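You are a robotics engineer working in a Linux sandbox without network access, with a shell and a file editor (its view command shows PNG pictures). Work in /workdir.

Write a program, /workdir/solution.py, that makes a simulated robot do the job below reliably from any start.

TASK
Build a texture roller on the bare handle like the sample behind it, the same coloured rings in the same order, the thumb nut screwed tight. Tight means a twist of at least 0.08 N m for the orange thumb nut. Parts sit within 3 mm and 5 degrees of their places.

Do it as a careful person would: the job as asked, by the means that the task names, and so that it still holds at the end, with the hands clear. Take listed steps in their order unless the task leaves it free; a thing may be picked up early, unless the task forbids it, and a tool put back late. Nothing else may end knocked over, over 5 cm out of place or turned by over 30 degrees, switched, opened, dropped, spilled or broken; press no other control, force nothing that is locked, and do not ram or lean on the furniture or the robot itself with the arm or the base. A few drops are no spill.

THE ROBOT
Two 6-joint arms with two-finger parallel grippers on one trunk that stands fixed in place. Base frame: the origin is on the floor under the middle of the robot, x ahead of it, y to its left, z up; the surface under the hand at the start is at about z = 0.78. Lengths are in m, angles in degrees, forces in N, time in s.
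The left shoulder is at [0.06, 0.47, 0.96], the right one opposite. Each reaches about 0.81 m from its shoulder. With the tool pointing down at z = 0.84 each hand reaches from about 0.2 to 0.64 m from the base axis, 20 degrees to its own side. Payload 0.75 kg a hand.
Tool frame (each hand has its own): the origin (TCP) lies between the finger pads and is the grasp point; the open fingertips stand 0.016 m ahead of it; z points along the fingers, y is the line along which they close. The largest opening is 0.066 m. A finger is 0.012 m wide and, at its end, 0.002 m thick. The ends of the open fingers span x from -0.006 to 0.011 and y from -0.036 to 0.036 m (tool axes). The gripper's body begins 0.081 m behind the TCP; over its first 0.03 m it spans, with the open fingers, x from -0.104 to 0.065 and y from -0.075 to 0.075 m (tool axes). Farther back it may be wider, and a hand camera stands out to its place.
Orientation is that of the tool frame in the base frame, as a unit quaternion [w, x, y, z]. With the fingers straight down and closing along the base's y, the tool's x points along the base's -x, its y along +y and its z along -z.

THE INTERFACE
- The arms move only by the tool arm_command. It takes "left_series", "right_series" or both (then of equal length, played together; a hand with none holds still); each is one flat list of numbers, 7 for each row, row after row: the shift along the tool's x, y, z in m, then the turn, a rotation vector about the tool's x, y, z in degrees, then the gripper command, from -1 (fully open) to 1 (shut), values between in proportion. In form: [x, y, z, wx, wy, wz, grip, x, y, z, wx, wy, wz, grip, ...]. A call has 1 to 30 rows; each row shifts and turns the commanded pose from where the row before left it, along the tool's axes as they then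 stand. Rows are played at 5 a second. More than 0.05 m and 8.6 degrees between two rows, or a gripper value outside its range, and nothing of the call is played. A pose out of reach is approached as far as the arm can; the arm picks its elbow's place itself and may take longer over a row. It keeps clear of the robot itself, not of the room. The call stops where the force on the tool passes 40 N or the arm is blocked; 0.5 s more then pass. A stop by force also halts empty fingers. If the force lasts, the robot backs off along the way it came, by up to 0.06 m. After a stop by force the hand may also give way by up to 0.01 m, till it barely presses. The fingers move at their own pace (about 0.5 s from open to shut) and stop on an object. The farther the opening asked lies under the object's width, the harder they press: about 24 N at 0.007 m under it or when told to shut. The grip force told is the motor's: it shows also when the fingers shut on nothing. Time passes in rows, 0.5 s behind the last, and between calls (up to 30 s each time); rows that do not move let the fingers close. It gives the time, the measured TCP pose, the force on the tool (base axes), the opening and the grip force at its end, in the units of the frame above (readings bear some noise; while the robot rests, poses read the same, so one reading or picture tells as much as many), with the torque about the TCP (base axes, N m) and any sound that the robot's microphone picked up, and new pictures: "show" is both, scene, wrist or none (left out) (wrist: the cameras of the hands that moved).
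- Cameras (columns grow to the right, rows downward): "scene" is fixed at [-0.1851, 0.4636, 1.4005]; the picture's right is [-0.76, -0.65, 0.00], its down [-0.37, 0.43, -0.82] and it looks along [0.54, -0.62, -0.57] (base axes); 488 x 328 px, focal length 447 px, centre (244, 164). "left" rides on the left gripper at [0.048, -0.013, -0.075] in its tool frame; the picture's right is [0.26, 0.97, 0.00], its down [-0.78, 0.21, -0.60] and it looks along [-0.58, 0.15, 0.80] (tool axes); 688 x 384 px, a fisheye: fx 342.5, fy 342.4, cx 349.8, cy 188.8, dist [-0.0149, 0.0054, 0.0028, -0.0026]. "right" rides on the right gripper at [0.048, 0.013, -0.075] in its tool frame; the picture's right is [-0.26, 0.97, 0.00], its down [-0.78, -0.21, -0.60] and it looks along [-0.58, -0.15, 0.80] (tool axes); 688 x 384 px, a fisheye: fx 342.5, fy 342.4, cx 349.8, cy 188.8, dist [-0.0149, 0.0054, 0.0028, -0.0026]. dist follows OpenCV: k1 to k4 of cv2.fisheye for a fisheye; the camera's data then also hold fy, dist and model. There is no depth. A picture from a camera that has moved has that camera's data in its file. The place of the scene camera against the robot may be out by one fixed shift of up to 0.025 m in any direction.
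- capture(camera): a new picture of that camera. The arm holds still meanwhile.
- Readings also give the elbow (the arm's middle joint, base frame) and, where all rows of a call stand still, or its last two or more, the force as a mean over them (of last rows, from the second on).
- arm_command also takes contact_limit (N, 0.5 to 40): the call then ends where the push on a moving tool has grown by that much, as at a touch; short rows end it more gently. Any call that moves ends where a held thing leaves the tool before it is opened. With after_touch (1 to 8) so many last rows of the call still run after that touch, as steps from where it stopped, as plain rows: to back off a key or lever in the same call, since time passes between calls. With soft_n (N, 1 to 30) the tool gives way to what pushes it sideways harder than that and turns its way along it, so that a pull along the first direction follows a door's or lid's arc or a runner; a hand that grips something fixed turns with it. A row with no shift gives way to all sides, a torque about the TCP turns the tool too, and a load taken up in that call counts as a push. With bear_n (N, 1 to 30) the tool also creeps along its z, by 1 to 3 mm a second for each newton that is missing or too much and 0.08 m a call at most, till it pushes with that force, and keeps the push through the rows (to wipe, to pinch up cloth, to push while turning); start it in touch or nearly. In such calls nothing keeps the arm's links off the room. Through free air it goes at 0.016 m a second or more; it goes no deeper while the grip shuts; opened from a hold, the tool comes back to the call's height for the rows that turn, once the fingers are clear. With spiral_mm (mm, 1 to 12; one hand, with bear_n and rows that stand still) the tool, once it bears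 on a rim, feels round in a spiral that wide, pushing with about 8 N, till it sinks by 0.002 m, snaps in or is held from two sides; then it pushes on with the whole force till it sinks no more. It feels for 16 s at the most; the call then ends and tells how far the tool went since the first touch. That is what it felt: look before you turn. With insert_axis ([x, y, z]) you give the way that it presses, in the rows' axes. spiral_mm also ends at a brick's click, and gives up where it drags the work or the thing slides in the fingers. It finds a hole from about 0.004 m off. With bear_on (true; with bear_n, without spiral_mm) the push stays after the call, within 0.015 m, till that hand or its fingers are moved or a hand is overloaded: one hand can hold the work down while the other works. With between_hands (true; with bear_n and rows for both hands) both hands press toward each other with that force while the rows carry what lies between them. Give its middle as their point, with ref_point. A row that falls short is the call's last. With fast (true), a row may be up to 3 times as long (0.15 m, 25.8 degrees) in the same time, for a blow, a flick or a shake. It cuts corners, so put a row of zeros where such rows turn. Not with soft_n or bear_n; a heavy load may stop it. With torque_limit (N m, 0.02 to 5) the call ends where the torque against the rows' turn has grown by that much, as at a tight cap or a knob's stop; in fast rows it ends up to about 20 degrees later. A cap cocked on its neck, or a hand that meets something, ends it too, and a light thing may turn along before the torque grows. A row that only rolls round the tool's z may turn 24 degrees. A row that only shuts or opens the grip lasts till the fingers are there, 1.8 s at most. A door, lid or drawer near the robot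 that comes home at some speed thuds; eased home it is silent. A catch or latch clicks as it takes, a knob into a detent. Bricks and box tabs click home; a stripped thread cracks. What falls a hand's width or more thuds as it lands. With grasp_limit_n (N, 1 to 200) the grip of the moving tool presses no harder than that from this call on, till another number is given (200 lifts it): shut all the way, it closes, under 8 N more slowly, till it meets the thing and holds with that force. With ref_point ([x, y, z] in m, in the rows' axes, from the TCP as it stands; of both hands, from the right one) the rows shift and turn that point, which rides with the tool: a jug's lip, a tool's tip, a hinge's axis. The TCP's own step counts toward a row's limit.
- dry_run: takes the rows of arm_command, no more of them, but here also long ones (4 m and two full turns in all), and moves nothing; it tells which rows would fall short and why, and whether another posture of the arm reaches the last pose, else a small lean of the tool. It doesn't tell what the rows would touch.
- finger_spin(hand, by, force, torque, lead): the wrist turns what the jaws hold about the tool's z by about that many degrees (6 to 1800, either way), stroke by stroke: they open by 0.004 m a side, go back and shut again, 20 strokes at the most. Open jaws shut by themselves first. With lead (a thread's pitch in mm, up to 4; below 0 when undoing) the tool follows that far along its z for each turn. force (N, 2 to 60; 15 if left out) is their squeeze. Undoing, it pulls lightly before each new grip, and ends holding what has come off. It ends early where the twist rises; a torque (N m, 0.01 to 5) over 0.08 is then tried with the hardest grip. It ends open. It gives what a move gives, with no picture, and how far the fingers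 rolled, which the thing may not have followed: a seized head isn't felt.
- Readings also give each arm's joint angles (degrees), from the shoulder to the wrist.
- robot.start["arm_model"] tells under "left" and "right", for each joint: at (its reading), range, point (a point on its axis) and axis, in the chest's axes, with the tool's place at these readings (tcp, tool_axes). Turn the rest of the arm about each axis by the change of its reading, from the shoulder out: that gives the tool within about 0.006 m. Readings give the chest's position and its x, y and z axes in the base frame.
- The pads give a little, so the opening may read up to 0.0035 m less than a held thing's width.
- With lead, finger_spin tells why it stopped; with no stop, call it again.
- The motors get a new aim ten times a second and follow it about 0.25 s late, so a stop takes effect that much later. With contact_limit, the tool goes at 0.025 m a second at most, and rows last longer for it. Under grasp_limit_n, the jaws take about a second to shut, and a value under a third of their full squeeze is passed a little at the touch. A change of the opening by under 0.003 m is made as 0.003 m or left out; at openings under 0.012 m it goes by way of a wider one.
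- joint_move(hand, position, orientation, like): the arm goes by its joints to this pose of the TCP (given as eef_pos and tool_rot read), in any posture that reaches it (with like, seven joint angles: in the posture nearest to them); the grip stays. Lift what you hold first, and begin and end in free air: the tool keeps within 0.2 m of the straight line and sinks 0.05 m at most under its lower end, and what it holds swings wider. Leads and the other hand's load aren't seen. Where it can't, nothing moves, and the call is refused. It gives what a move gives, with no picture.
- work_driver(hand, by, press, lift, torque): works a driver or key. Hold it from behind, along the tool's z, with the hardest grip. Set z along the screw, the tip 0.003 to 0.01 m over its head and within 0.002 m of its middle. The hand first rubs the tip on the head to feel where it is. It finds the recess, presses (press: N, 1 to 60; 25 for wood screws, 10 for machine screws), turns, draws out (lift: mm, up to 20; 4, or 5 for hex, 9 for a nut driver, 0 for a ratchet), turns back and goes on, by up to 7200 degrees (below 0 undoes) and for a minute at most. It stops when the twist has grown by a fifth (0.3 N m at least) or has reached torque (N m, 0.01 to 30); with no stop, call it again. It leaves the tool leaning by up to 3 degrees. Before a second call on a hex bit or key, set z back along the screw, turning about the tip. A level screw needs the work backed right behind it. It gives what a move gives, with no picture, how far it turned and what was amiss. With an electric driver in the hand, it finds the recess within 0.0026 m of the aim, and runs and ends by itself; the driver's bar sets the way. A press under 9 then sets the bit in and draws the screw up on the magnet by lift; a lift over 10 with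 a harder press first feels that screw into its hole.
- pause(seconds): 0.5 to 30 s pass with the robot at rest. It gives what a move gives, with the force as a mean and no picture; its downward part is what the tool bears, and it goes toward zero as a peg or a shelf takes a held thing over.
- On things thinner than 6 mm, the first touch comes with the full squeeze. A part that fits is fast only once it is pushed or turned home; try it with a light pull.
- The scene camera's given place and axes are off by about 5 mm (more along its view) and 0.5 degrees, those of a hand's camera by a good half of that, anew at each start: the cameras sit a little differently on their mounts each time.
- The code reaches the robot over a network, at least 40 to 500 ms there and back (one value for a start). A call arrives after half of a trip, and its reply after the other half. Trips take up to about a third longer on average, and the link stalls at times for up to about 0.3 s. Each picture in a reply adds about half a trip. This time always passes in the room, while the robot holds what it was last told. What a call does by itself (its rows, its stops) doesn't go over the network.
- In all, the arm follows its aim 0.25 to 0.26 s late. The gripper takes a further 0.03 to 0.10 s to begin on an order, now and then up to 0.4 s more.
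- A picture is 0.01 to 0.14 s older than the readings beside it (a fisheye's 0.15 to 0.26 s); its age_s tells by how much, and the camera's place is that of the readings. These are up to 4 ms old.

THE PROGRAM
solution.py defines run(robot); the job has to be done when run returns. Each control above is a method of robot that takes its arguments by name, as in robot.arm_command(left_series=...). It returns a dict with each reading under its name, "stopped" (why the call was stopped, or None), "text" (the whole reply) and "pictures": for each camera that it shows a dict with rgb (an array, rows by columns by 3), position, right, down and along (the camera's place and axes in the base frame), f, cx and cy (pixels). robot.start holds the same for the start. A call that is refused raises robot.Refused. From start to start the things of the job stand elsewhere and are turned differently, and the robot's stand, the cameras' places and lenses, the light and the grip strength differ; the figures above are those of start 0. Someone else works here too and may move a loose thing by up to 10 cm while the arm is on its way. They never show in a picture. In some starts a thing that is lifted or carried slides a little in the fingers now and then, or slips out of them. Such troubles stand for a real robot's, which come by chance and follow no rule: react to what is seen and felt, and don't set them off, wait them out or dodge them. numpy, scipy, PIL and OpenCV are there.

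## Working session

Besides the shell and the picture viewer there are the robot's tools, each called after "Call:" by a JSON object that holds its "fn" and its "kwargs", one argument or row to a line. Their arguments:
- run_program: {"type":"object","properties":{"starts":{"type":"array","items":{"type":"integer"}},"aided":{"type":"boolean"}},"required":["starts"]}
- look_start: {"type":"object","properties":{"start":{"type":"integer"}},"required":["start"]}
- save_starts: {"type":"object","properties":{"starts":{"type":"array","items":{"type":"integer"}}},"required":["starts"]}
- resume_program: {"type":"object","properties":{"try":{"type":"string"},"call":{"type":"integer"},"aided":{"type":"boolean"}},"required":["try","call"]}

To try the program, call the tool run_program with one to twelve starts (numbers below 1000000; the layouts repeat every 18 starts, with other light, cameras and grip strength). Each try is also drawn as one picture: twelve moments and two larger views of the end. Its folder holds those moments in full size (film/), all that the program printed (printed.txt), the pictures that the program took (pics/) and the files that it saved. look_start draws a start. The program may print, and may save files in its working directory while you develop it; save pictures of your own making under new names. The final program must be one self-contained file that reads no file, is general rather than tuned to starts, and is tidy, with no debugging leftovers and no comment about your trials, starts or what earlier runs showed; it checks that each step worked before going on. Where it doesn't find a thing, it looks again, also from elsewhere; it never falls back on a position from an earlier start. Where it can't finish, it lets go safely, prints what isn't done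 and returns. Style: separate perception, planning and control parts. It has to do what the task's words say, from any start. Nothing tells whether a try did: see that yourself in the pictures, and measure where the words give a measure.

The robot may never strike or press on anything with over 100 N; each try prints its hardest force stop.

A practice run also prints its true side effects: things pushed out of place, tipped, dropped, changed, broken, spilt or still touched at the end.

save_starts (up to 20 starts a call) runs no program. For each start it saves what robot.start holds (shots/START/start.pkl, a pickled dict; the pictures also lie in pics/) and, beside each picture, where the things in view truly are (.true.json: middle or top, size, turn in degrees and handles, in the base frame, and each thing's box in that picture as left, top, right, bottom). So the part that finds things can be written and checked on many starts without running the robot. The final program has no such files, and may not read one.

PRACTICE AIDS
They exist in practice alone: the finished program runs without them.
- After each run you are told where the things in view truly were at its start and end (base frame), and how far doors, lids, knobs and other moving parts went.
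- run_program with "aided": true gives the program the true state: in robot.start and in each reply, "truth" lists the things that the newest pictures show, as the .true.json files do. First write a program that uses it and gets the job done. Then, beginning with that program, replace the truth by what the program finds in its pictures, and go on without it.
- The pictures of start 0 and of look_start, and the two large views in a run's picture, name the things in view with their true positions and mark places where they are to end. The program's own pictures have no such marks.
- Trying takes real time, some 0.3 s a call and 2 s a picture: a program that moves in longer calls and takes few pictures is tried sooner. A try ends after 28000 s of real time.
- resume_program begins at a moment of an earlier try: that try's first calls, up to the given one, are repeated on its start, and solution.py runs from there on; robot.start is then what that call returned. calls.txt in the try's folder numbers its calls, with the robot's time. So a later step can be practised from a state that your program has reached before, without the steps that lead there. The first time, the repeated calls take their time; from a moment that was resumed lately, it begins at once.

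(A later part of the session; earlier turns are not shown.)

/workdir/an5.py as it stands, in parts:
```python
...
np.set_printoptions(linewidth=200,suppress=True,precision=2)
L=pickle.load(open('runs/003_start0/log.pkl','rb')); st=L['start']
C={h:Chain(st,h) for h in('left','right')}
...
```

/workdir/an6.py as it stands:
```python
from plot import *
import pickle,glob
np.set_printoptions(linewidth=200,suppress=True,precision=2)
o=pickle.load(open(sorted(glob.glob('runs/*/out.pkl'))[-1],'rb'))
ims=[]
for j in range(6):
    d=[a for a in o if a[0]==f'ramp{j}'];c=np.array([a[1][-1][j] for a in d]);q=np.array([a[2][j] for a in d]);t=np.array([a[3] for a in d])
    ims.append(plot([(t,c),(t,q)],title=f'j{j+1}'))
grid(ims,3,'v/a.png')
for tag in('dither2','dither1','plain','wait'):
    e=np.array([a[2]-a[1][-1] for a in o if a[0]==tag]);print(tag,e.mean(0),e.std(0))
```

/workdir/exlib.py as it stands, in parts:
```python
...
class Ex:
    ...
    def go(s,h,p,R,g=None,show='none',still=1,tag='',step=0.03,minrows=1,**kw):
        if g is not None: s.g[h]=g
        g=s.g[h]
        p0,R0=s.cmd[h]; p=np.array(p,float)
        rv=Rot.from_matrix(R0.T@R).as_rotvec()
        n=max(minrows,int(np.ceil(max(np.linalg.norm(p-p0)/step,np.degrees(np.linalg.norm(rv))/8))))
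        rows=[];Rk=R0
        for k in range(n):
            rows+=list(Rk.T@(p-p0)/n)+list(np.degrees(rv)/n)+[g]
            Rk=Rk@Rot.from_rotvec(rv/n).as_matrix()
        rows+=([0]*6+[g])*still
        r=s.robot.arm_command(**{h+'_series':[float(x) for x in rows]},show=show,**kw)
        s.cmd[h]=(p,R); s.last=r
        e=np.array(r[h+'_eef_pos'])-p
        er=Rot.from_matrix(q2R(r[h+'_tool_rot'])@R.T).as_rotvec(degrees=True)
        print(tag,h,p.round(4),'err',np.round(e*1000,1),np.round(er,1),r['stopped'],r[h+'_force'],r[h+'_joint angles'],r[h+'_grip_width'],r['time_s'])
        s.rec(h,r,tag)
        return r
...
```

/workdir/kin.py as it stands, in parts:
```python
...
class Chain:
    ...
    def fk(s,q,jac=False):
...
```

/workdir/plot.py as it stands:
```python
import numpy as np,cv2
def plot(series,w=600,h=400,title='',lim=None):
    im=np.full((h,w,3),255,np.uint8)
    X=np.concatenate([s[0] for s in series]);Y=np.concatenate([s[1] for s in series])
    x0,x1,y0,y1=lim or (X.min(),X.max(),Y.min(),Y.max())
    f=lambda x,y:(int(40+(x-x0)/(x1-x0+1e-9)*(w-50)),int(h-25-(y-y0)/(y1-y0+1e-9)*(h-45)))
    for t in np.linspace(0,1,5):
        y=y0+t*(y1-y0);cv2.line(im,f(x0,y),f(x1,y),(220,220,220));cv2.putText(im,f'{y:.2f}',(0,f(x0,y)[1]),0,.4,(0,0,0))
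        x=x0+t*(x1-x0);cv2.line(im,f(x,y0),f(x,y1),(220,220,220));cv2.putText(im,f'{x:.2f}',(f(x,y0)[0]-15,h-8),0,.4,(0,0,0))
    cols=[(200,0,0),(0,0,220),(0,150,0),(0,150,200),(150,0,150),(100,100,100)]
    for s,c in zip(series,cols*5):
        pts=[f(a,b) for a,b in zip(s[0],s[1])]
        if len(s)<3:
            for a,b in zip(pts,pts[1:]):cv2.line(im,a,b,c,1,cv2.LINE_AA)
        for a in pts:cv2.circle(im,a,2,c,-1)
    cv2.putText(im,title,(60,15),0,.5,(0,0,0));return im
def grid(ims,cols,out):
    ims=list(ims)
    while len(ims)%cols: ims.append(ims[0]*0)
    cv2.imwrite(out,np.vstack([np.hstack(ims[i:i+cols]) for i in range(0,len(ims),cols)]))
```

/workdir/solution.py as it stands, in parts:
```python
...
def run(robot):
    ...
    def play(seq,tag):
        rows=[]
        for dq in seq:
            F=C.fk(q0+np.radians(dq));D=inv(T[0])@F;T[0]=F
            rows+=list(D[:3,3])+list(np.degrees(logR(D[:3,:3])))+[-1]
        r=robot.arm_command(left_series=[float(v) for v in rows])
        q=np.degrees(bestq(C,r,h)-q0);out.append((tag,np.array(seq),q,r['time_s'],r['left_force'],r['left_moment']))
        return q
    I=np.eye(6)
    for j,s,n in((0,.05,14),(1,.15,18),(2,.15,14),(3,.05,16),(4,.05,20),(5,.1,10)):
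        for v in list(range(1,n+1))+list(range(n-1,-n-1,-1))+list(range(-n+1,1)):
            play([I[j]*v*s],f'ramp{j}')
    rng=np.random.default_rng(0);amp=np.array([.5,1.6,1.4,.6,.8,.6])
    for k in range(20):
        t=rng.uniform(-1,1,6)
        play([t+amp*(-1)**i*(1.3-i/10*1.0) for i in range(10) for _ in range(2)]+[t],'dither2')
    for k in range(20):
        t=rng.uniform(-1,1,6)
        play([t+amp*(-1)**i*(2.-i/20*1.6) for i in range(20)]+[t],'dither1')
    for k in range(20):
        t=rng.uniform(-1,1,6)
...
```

View /workdir/v/a.png

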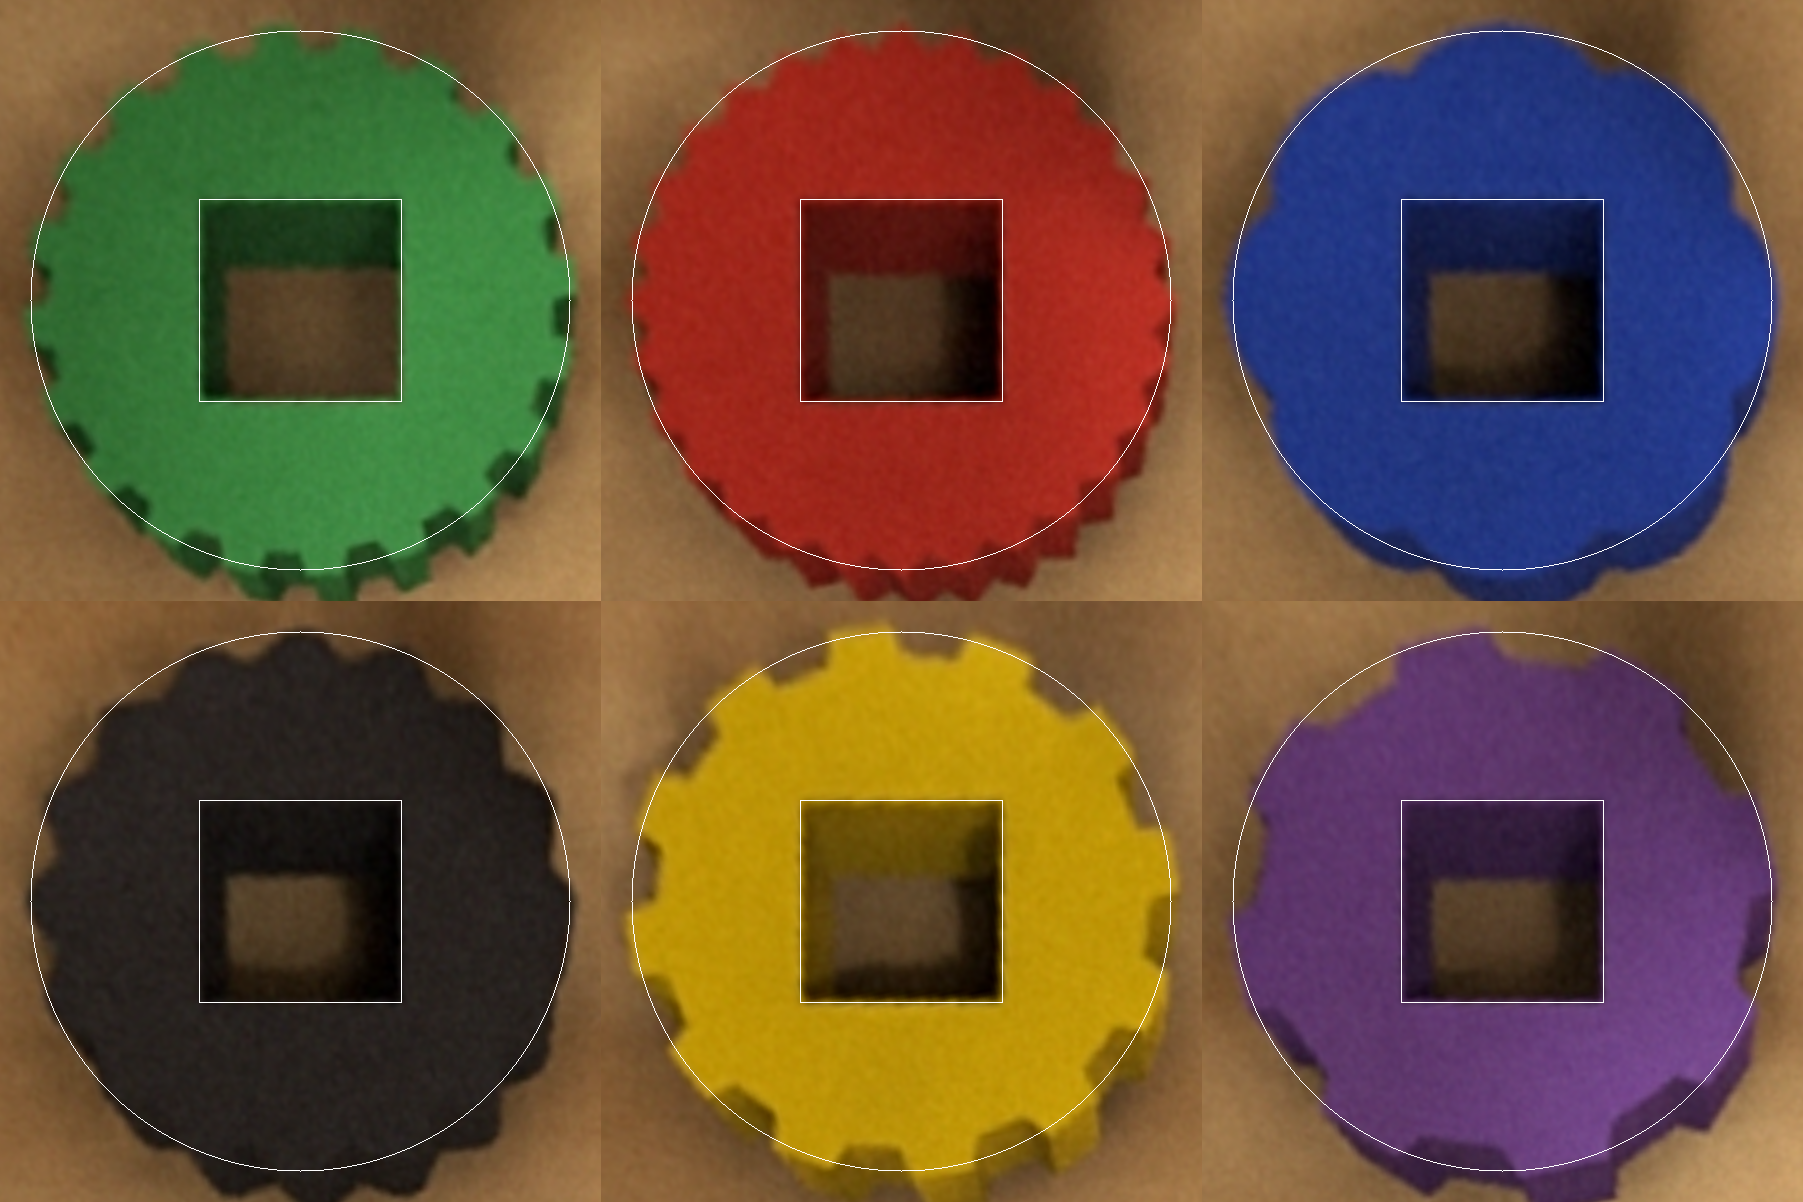

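```bash
cd /workdir; sed -i "s/amp=np.array(\[.5,1.6,1.4,.6,.8,.6\])/amp=np.array([.35,1.1,-.9,.4,-.5,.4])/; s/^        return q$/        pickle.dump(out,open('out.pkl','wb'));return q/" solution.py
```

```text
(no output)
```

Call:
{"fn": "run_program", "kwargs": {
  "starts": [1],
  "aided": true
}}

```text
start 1: the program ran to its end; ended at 605 s after 451 calls; force stops 0; side effects: none; picture: runs/005_start1/film.png
truly, at the start (base frame, m): square core middle [0.37, -0.285, 0.813], turned -157.0 degrees; blue texture ring middle [0.418, 0.303, 0.795], turned -90.0 degrees; yellow texture ring middle [0.496, 0.223, 0.795], turned -90.0 degrees; red texture ring middle [0.34, 0.303, 0.795], turned -90.0 degrees; green texture ring middle [0.34, 0.223, 0.795], turned -90.0 degrees; black texture ring middle [0.496, 0.303, 0.795], turned -90.0 degrees; white end disc middle [0.468, -0.157, 0.799], turned -90.0 degrees; steel washer middle [0.373, -0.093, 0.798], turned -90.0 degrees; orange thumb nut middle [0.378, -0.191, 0.796], turned 69.0 degrees; bare roller handle middle [0.368, 0.047, 0.84], turned -90.0 degrees; sample roller middle [0.496, 0.051, 0.842], turned -90.0 degrees; roller board middle [0.418, 0.075, 0.79], turned -90.0 degrees; purple texture ring middle [0.418, 0.223, 0.795], turned -90.0 degrees; black marker middle [0.603, -0.198, 0.788], turned -137.0 degrees; ochre paint tube cap middle [0.663, -0.14, 0.799], turned 118.0 degrees; white paper scrap middle [0.654, -0.096, 0.78], its own corners [[0.62, -0.092, 0.78], [0.628, -0.156, 0.78], [0.683, -0.08, 0.78], [0.683, -0.053, 0.78]], 100% lying open
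truly, at the end (base frame, m): square core middle [0.37, -0.285, 0.813], turned -157.0 degrees; blue texture ring middle [0.418, 0.303, 0.795], turned -90.0 degrees; yellow texture ring middle [0.496, 0.223, 0.795], turned -90.0 degrees; red texture ring middle [0.34, 0.303, 0.795], turned -90.0 degrees; green texture ring middle [0.34, 0.223, 0.795], turned -90.0 degrees; black texture ring middle [0.496, 0.303, 0.795], turned -90.0 degrees; white end disc middle [0.468, -0.157, 0.799], turned -90.0 degrees; steel washer middle [0.373, -0.093, 0.798], turned -90.0 degrees; orange thumb nut middle [0.378, -0.191, 0.796], turned 69.0 degrees; bare roller handle middle [0.368, 0.047, 0.84], turned -90.0 degrees; sample roller middle [0.496, 0.051, 0.842], turned -90.0 degrees; roller board middle [0.418, 0.075, 0.79], turned -90.0 degrees; purple texture ring middle [0.418, 0.223, 0.795], turned -90.0 degrees; black ink pad lid middle [0.643, -0.024, 0.794], turned -138.0 degrees; black ink pad middle [0.643, -0.024, 0.787], turned -138.0 degrees; sponge middle [0.69, 0.285, 0.796]
 right [ 0.3 -0.4  1. ] err [ 0.7 -1.1  0.8] [ 0.4 -0.1 -0.1] None [7.5, 3.2, 0.9] [15.8, -19.4, 0.0, 121.4, 0.3, 77.9, -4.2] 0.066 2.2
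 left [0.37 0.14 0.98] err [-0.8  0.2  4.6] [-0.6 -0.5  0.4] None [1.2, -0.2, 4.3] [47.5, 19.2, 0.0, 78.4, 0.0, 81.8, 27.8] 0.066 3.7
 left [0.37 0.14 0.95] err [-0.1 -0.6  6. ] [-0.4 -0.5  0.3] None [0.0, -0.9, 3.3] [47.5, 20.4, 0.0, 82.0, 0.0, 77.0, 27.7] 0.066 4.9
```

```bash
cd /workdir; python3 an6.py
```

```text
dither2 [ 0.01  0.43 -0.07  0.03  0.17  0.13] [0.12 0.21 0.29 0.09 0.17 0.15]
dither1 [0.09 0.26 0.12 0.06 0.02 0.19] [0.09 0.16 0.21 0.09 0.15 0.19]
plain [0.11 0.07 0.11 0.05 0.09 0.29] [0.21 0.52 0.49 0.22 0.31 0.21]
wait [0.12 0.06 0.12 0.05 0.06 0.28] [0.17 0.47 0.41 0.14 0.26 0.17]
```

View /workdir/v/a.png

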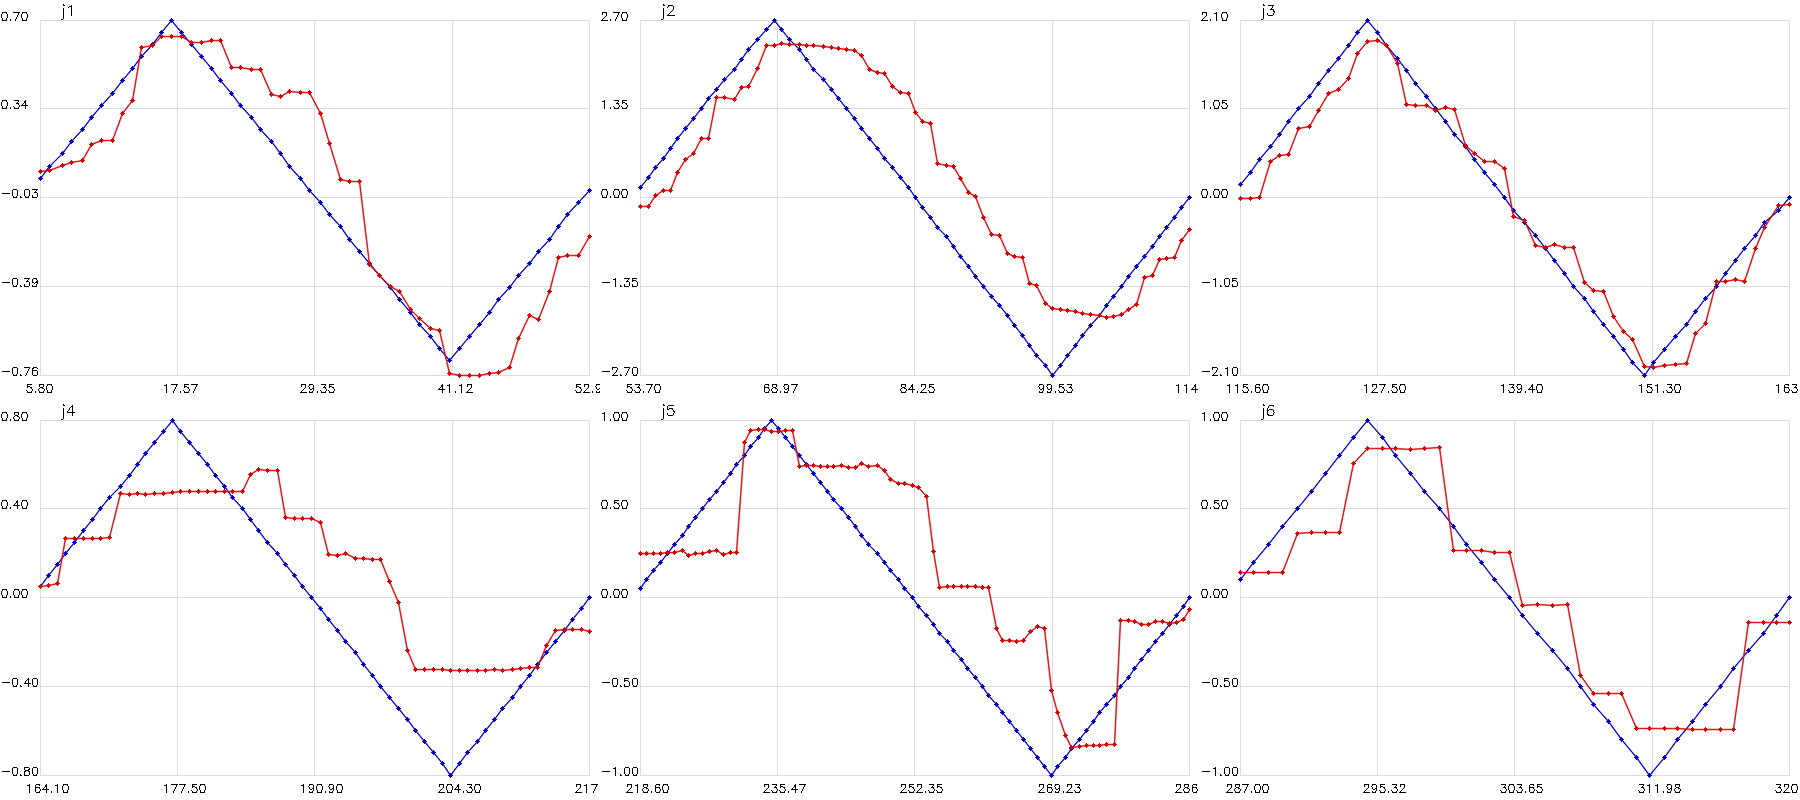

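```bash
cd /workdir; cat > an7.py <<'E'
from plot import *
from kin import *
import pickle,glob
np.set_printoptions(linewidth=200,suppress=True,precision=2)
o=pickle.load(open(sorted(glob.glob('runs/*/out.pkl'))[-1],'rb'))
st=pickle.load(open('shots/1/start.pkl','rb'));C=Chain(st,'left');q0=np.radians([47.5,20.8,82,0,77,27.5])
F,J,_,_=C.fk(q0,True);a=np.radians(-47.5);Rr=np.array([[np.cos(a),np.sin(a),0],[-np.sin(a),np.cos(a),0],[0,0,1]]);Jp=Rr@J[:3]*np.pi/180*1000
print(Jp)
ims=[]
for j in (0,2,3,4):
    d=[a for a in o if a[0]==f'ramp{j}'];c=np.array([a[1][-1] for a in d]);q=np.array([a[2] for a in d]);t=np.array([a[3] for a in d])
    ims.append(plot([(t,q[:,k]) for k in range(6)],title=f'ramp j{j+1}: joints b r g o p grey'))
    ims.append(plot([(t,(q-c)@Jp[k]) for k in range(3)],title=f'error radial, lateral, z'))
    f=np.array([a[4] for a in d])@Rr.T
    ims.append(plot([(t,f[:,k]) for k in range(3)],title=f'force radial, lateral, z'))
grid(ims,3,'v/a.png')
for tag in('dither2','dither1','plain','wait'):
    e=np.array([a[2]-a[1][-1] for a in o if a[0]==tag])@Jp.T;print(tag,e.mean(0),e.std(0))
E
python3 an7.py
```

```text
[[ 0.   -0.12 -4.65 -0.   -3.49 -0.  ]
 [-7.95  0.    0.   -3.4   0.    0.  ]
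 [ 0.   -7.95 -5.12 -0.   -0.01 -0.  ]]
dither2 [-0.35 -0.19 -3.11] [1.1  0.97 1.41]
dither1 [-0.69 -0.93 -2.67] [0.79 0.63 1.64]
plain [-0.86 -1.05 -1.15] [1.98 1.51 4.59]
wait [-0.76 -1.12 -1.1 ] [1.51 1.3  3.92]
```

View /workdir/v/a.png

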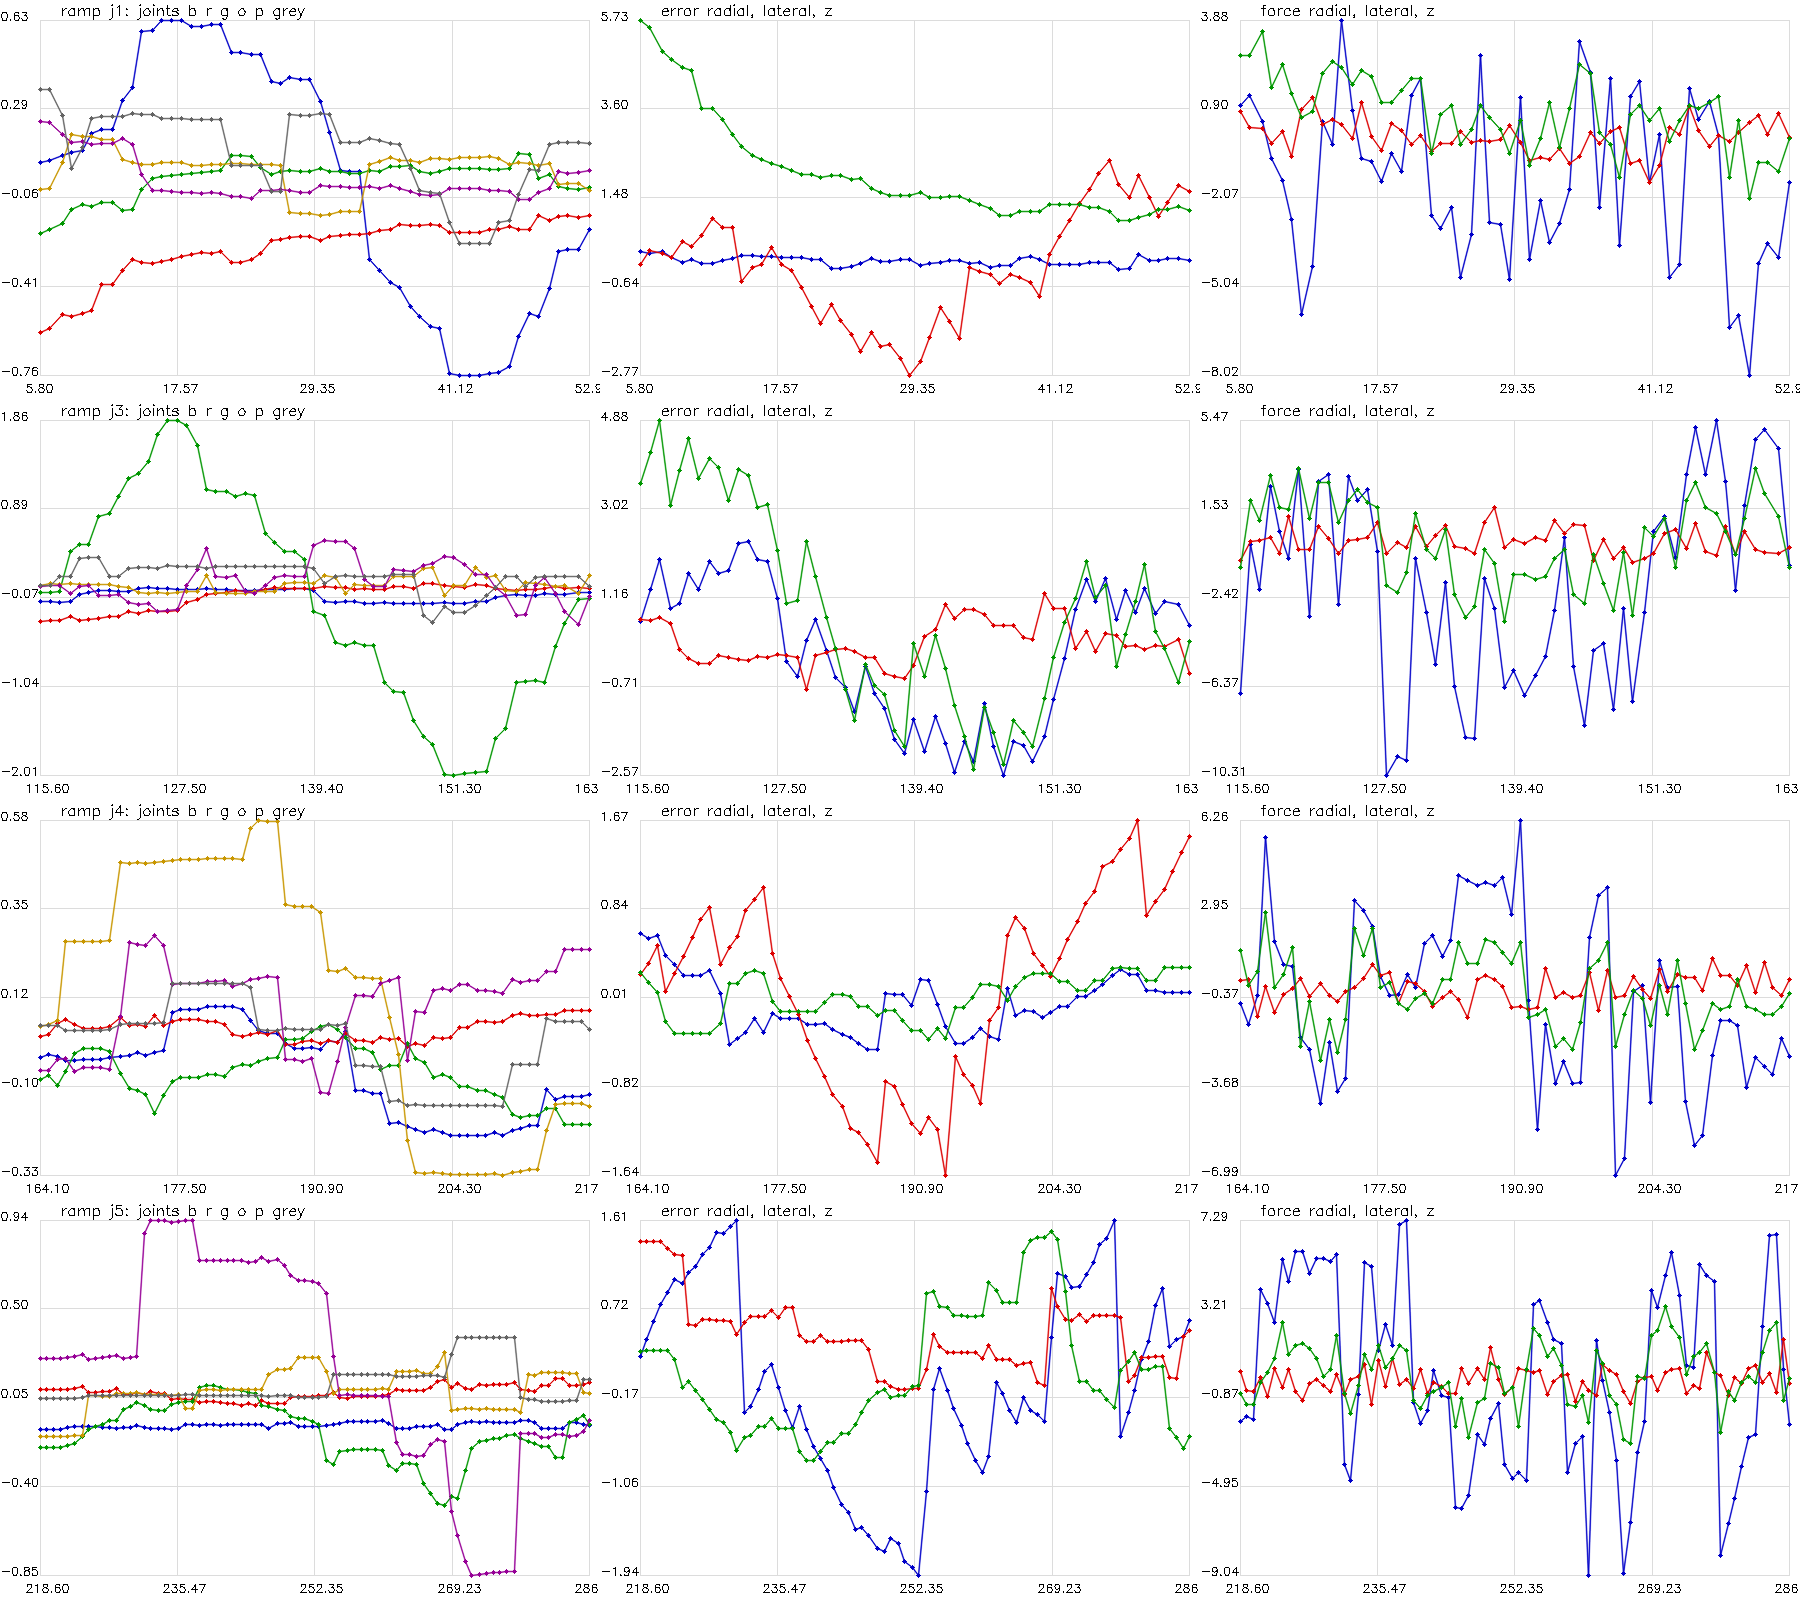

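```bash
cd /workdir; cat > an8.py <<'E'
from vis0 import *
import pickle
L=pickle.load(open('runs/003_start0/log.pkl','rb'));log=L['log']
def g(im): return (255*(im/255.)**.5).astype(np.uint8)[...,::-1]
m=np.median([log[i]['pic']['rgb'] for i in range(7,28)],0)
a=cv2.resize(g(m),None,fx=2.5,fy=2.5,interpolation=cv2.INTER_CUBIC)
for x in range(0,688,50): cv2.line(a,(int(x*2.5),0),(int(x*2.5),12),(0,0,255));cv2.putText(a,str(x),(int(x*2.5),25),0,.5,(0,0,255))
for y in range(0,384,50): cv2.line(a,(0,int(y*2.5)),(12,int(y*2.5)),(0,0,255));cv2.putText(a,str(y),(14,int(y*2.5)),0,.5,(0,0,255))
b=np.hstack([cv2.resize(g(log[i]['pic']['rgb']),(860,480)) for i in (96,97)])
cv2.imwrite('v/a.png',np.vstack([a,b]))
print([(log[i]['g'],log[i][log[i]['hand']+'_grip_width']) for i in list(range(1,7))+list(range(94,100))])
E
python3 an8.py
```

```text
[(-1, 0.0659), (-0.5, 0.0499), (0, 0.033), (0.5, 0.017), (1, 0.0), (-1, 0.0659), (-1, 0.0659), (-0.5, 0.0499), (0, 0.033), (0.5, 0.017), (1, 0.0), (-1, 0.0658)]
```

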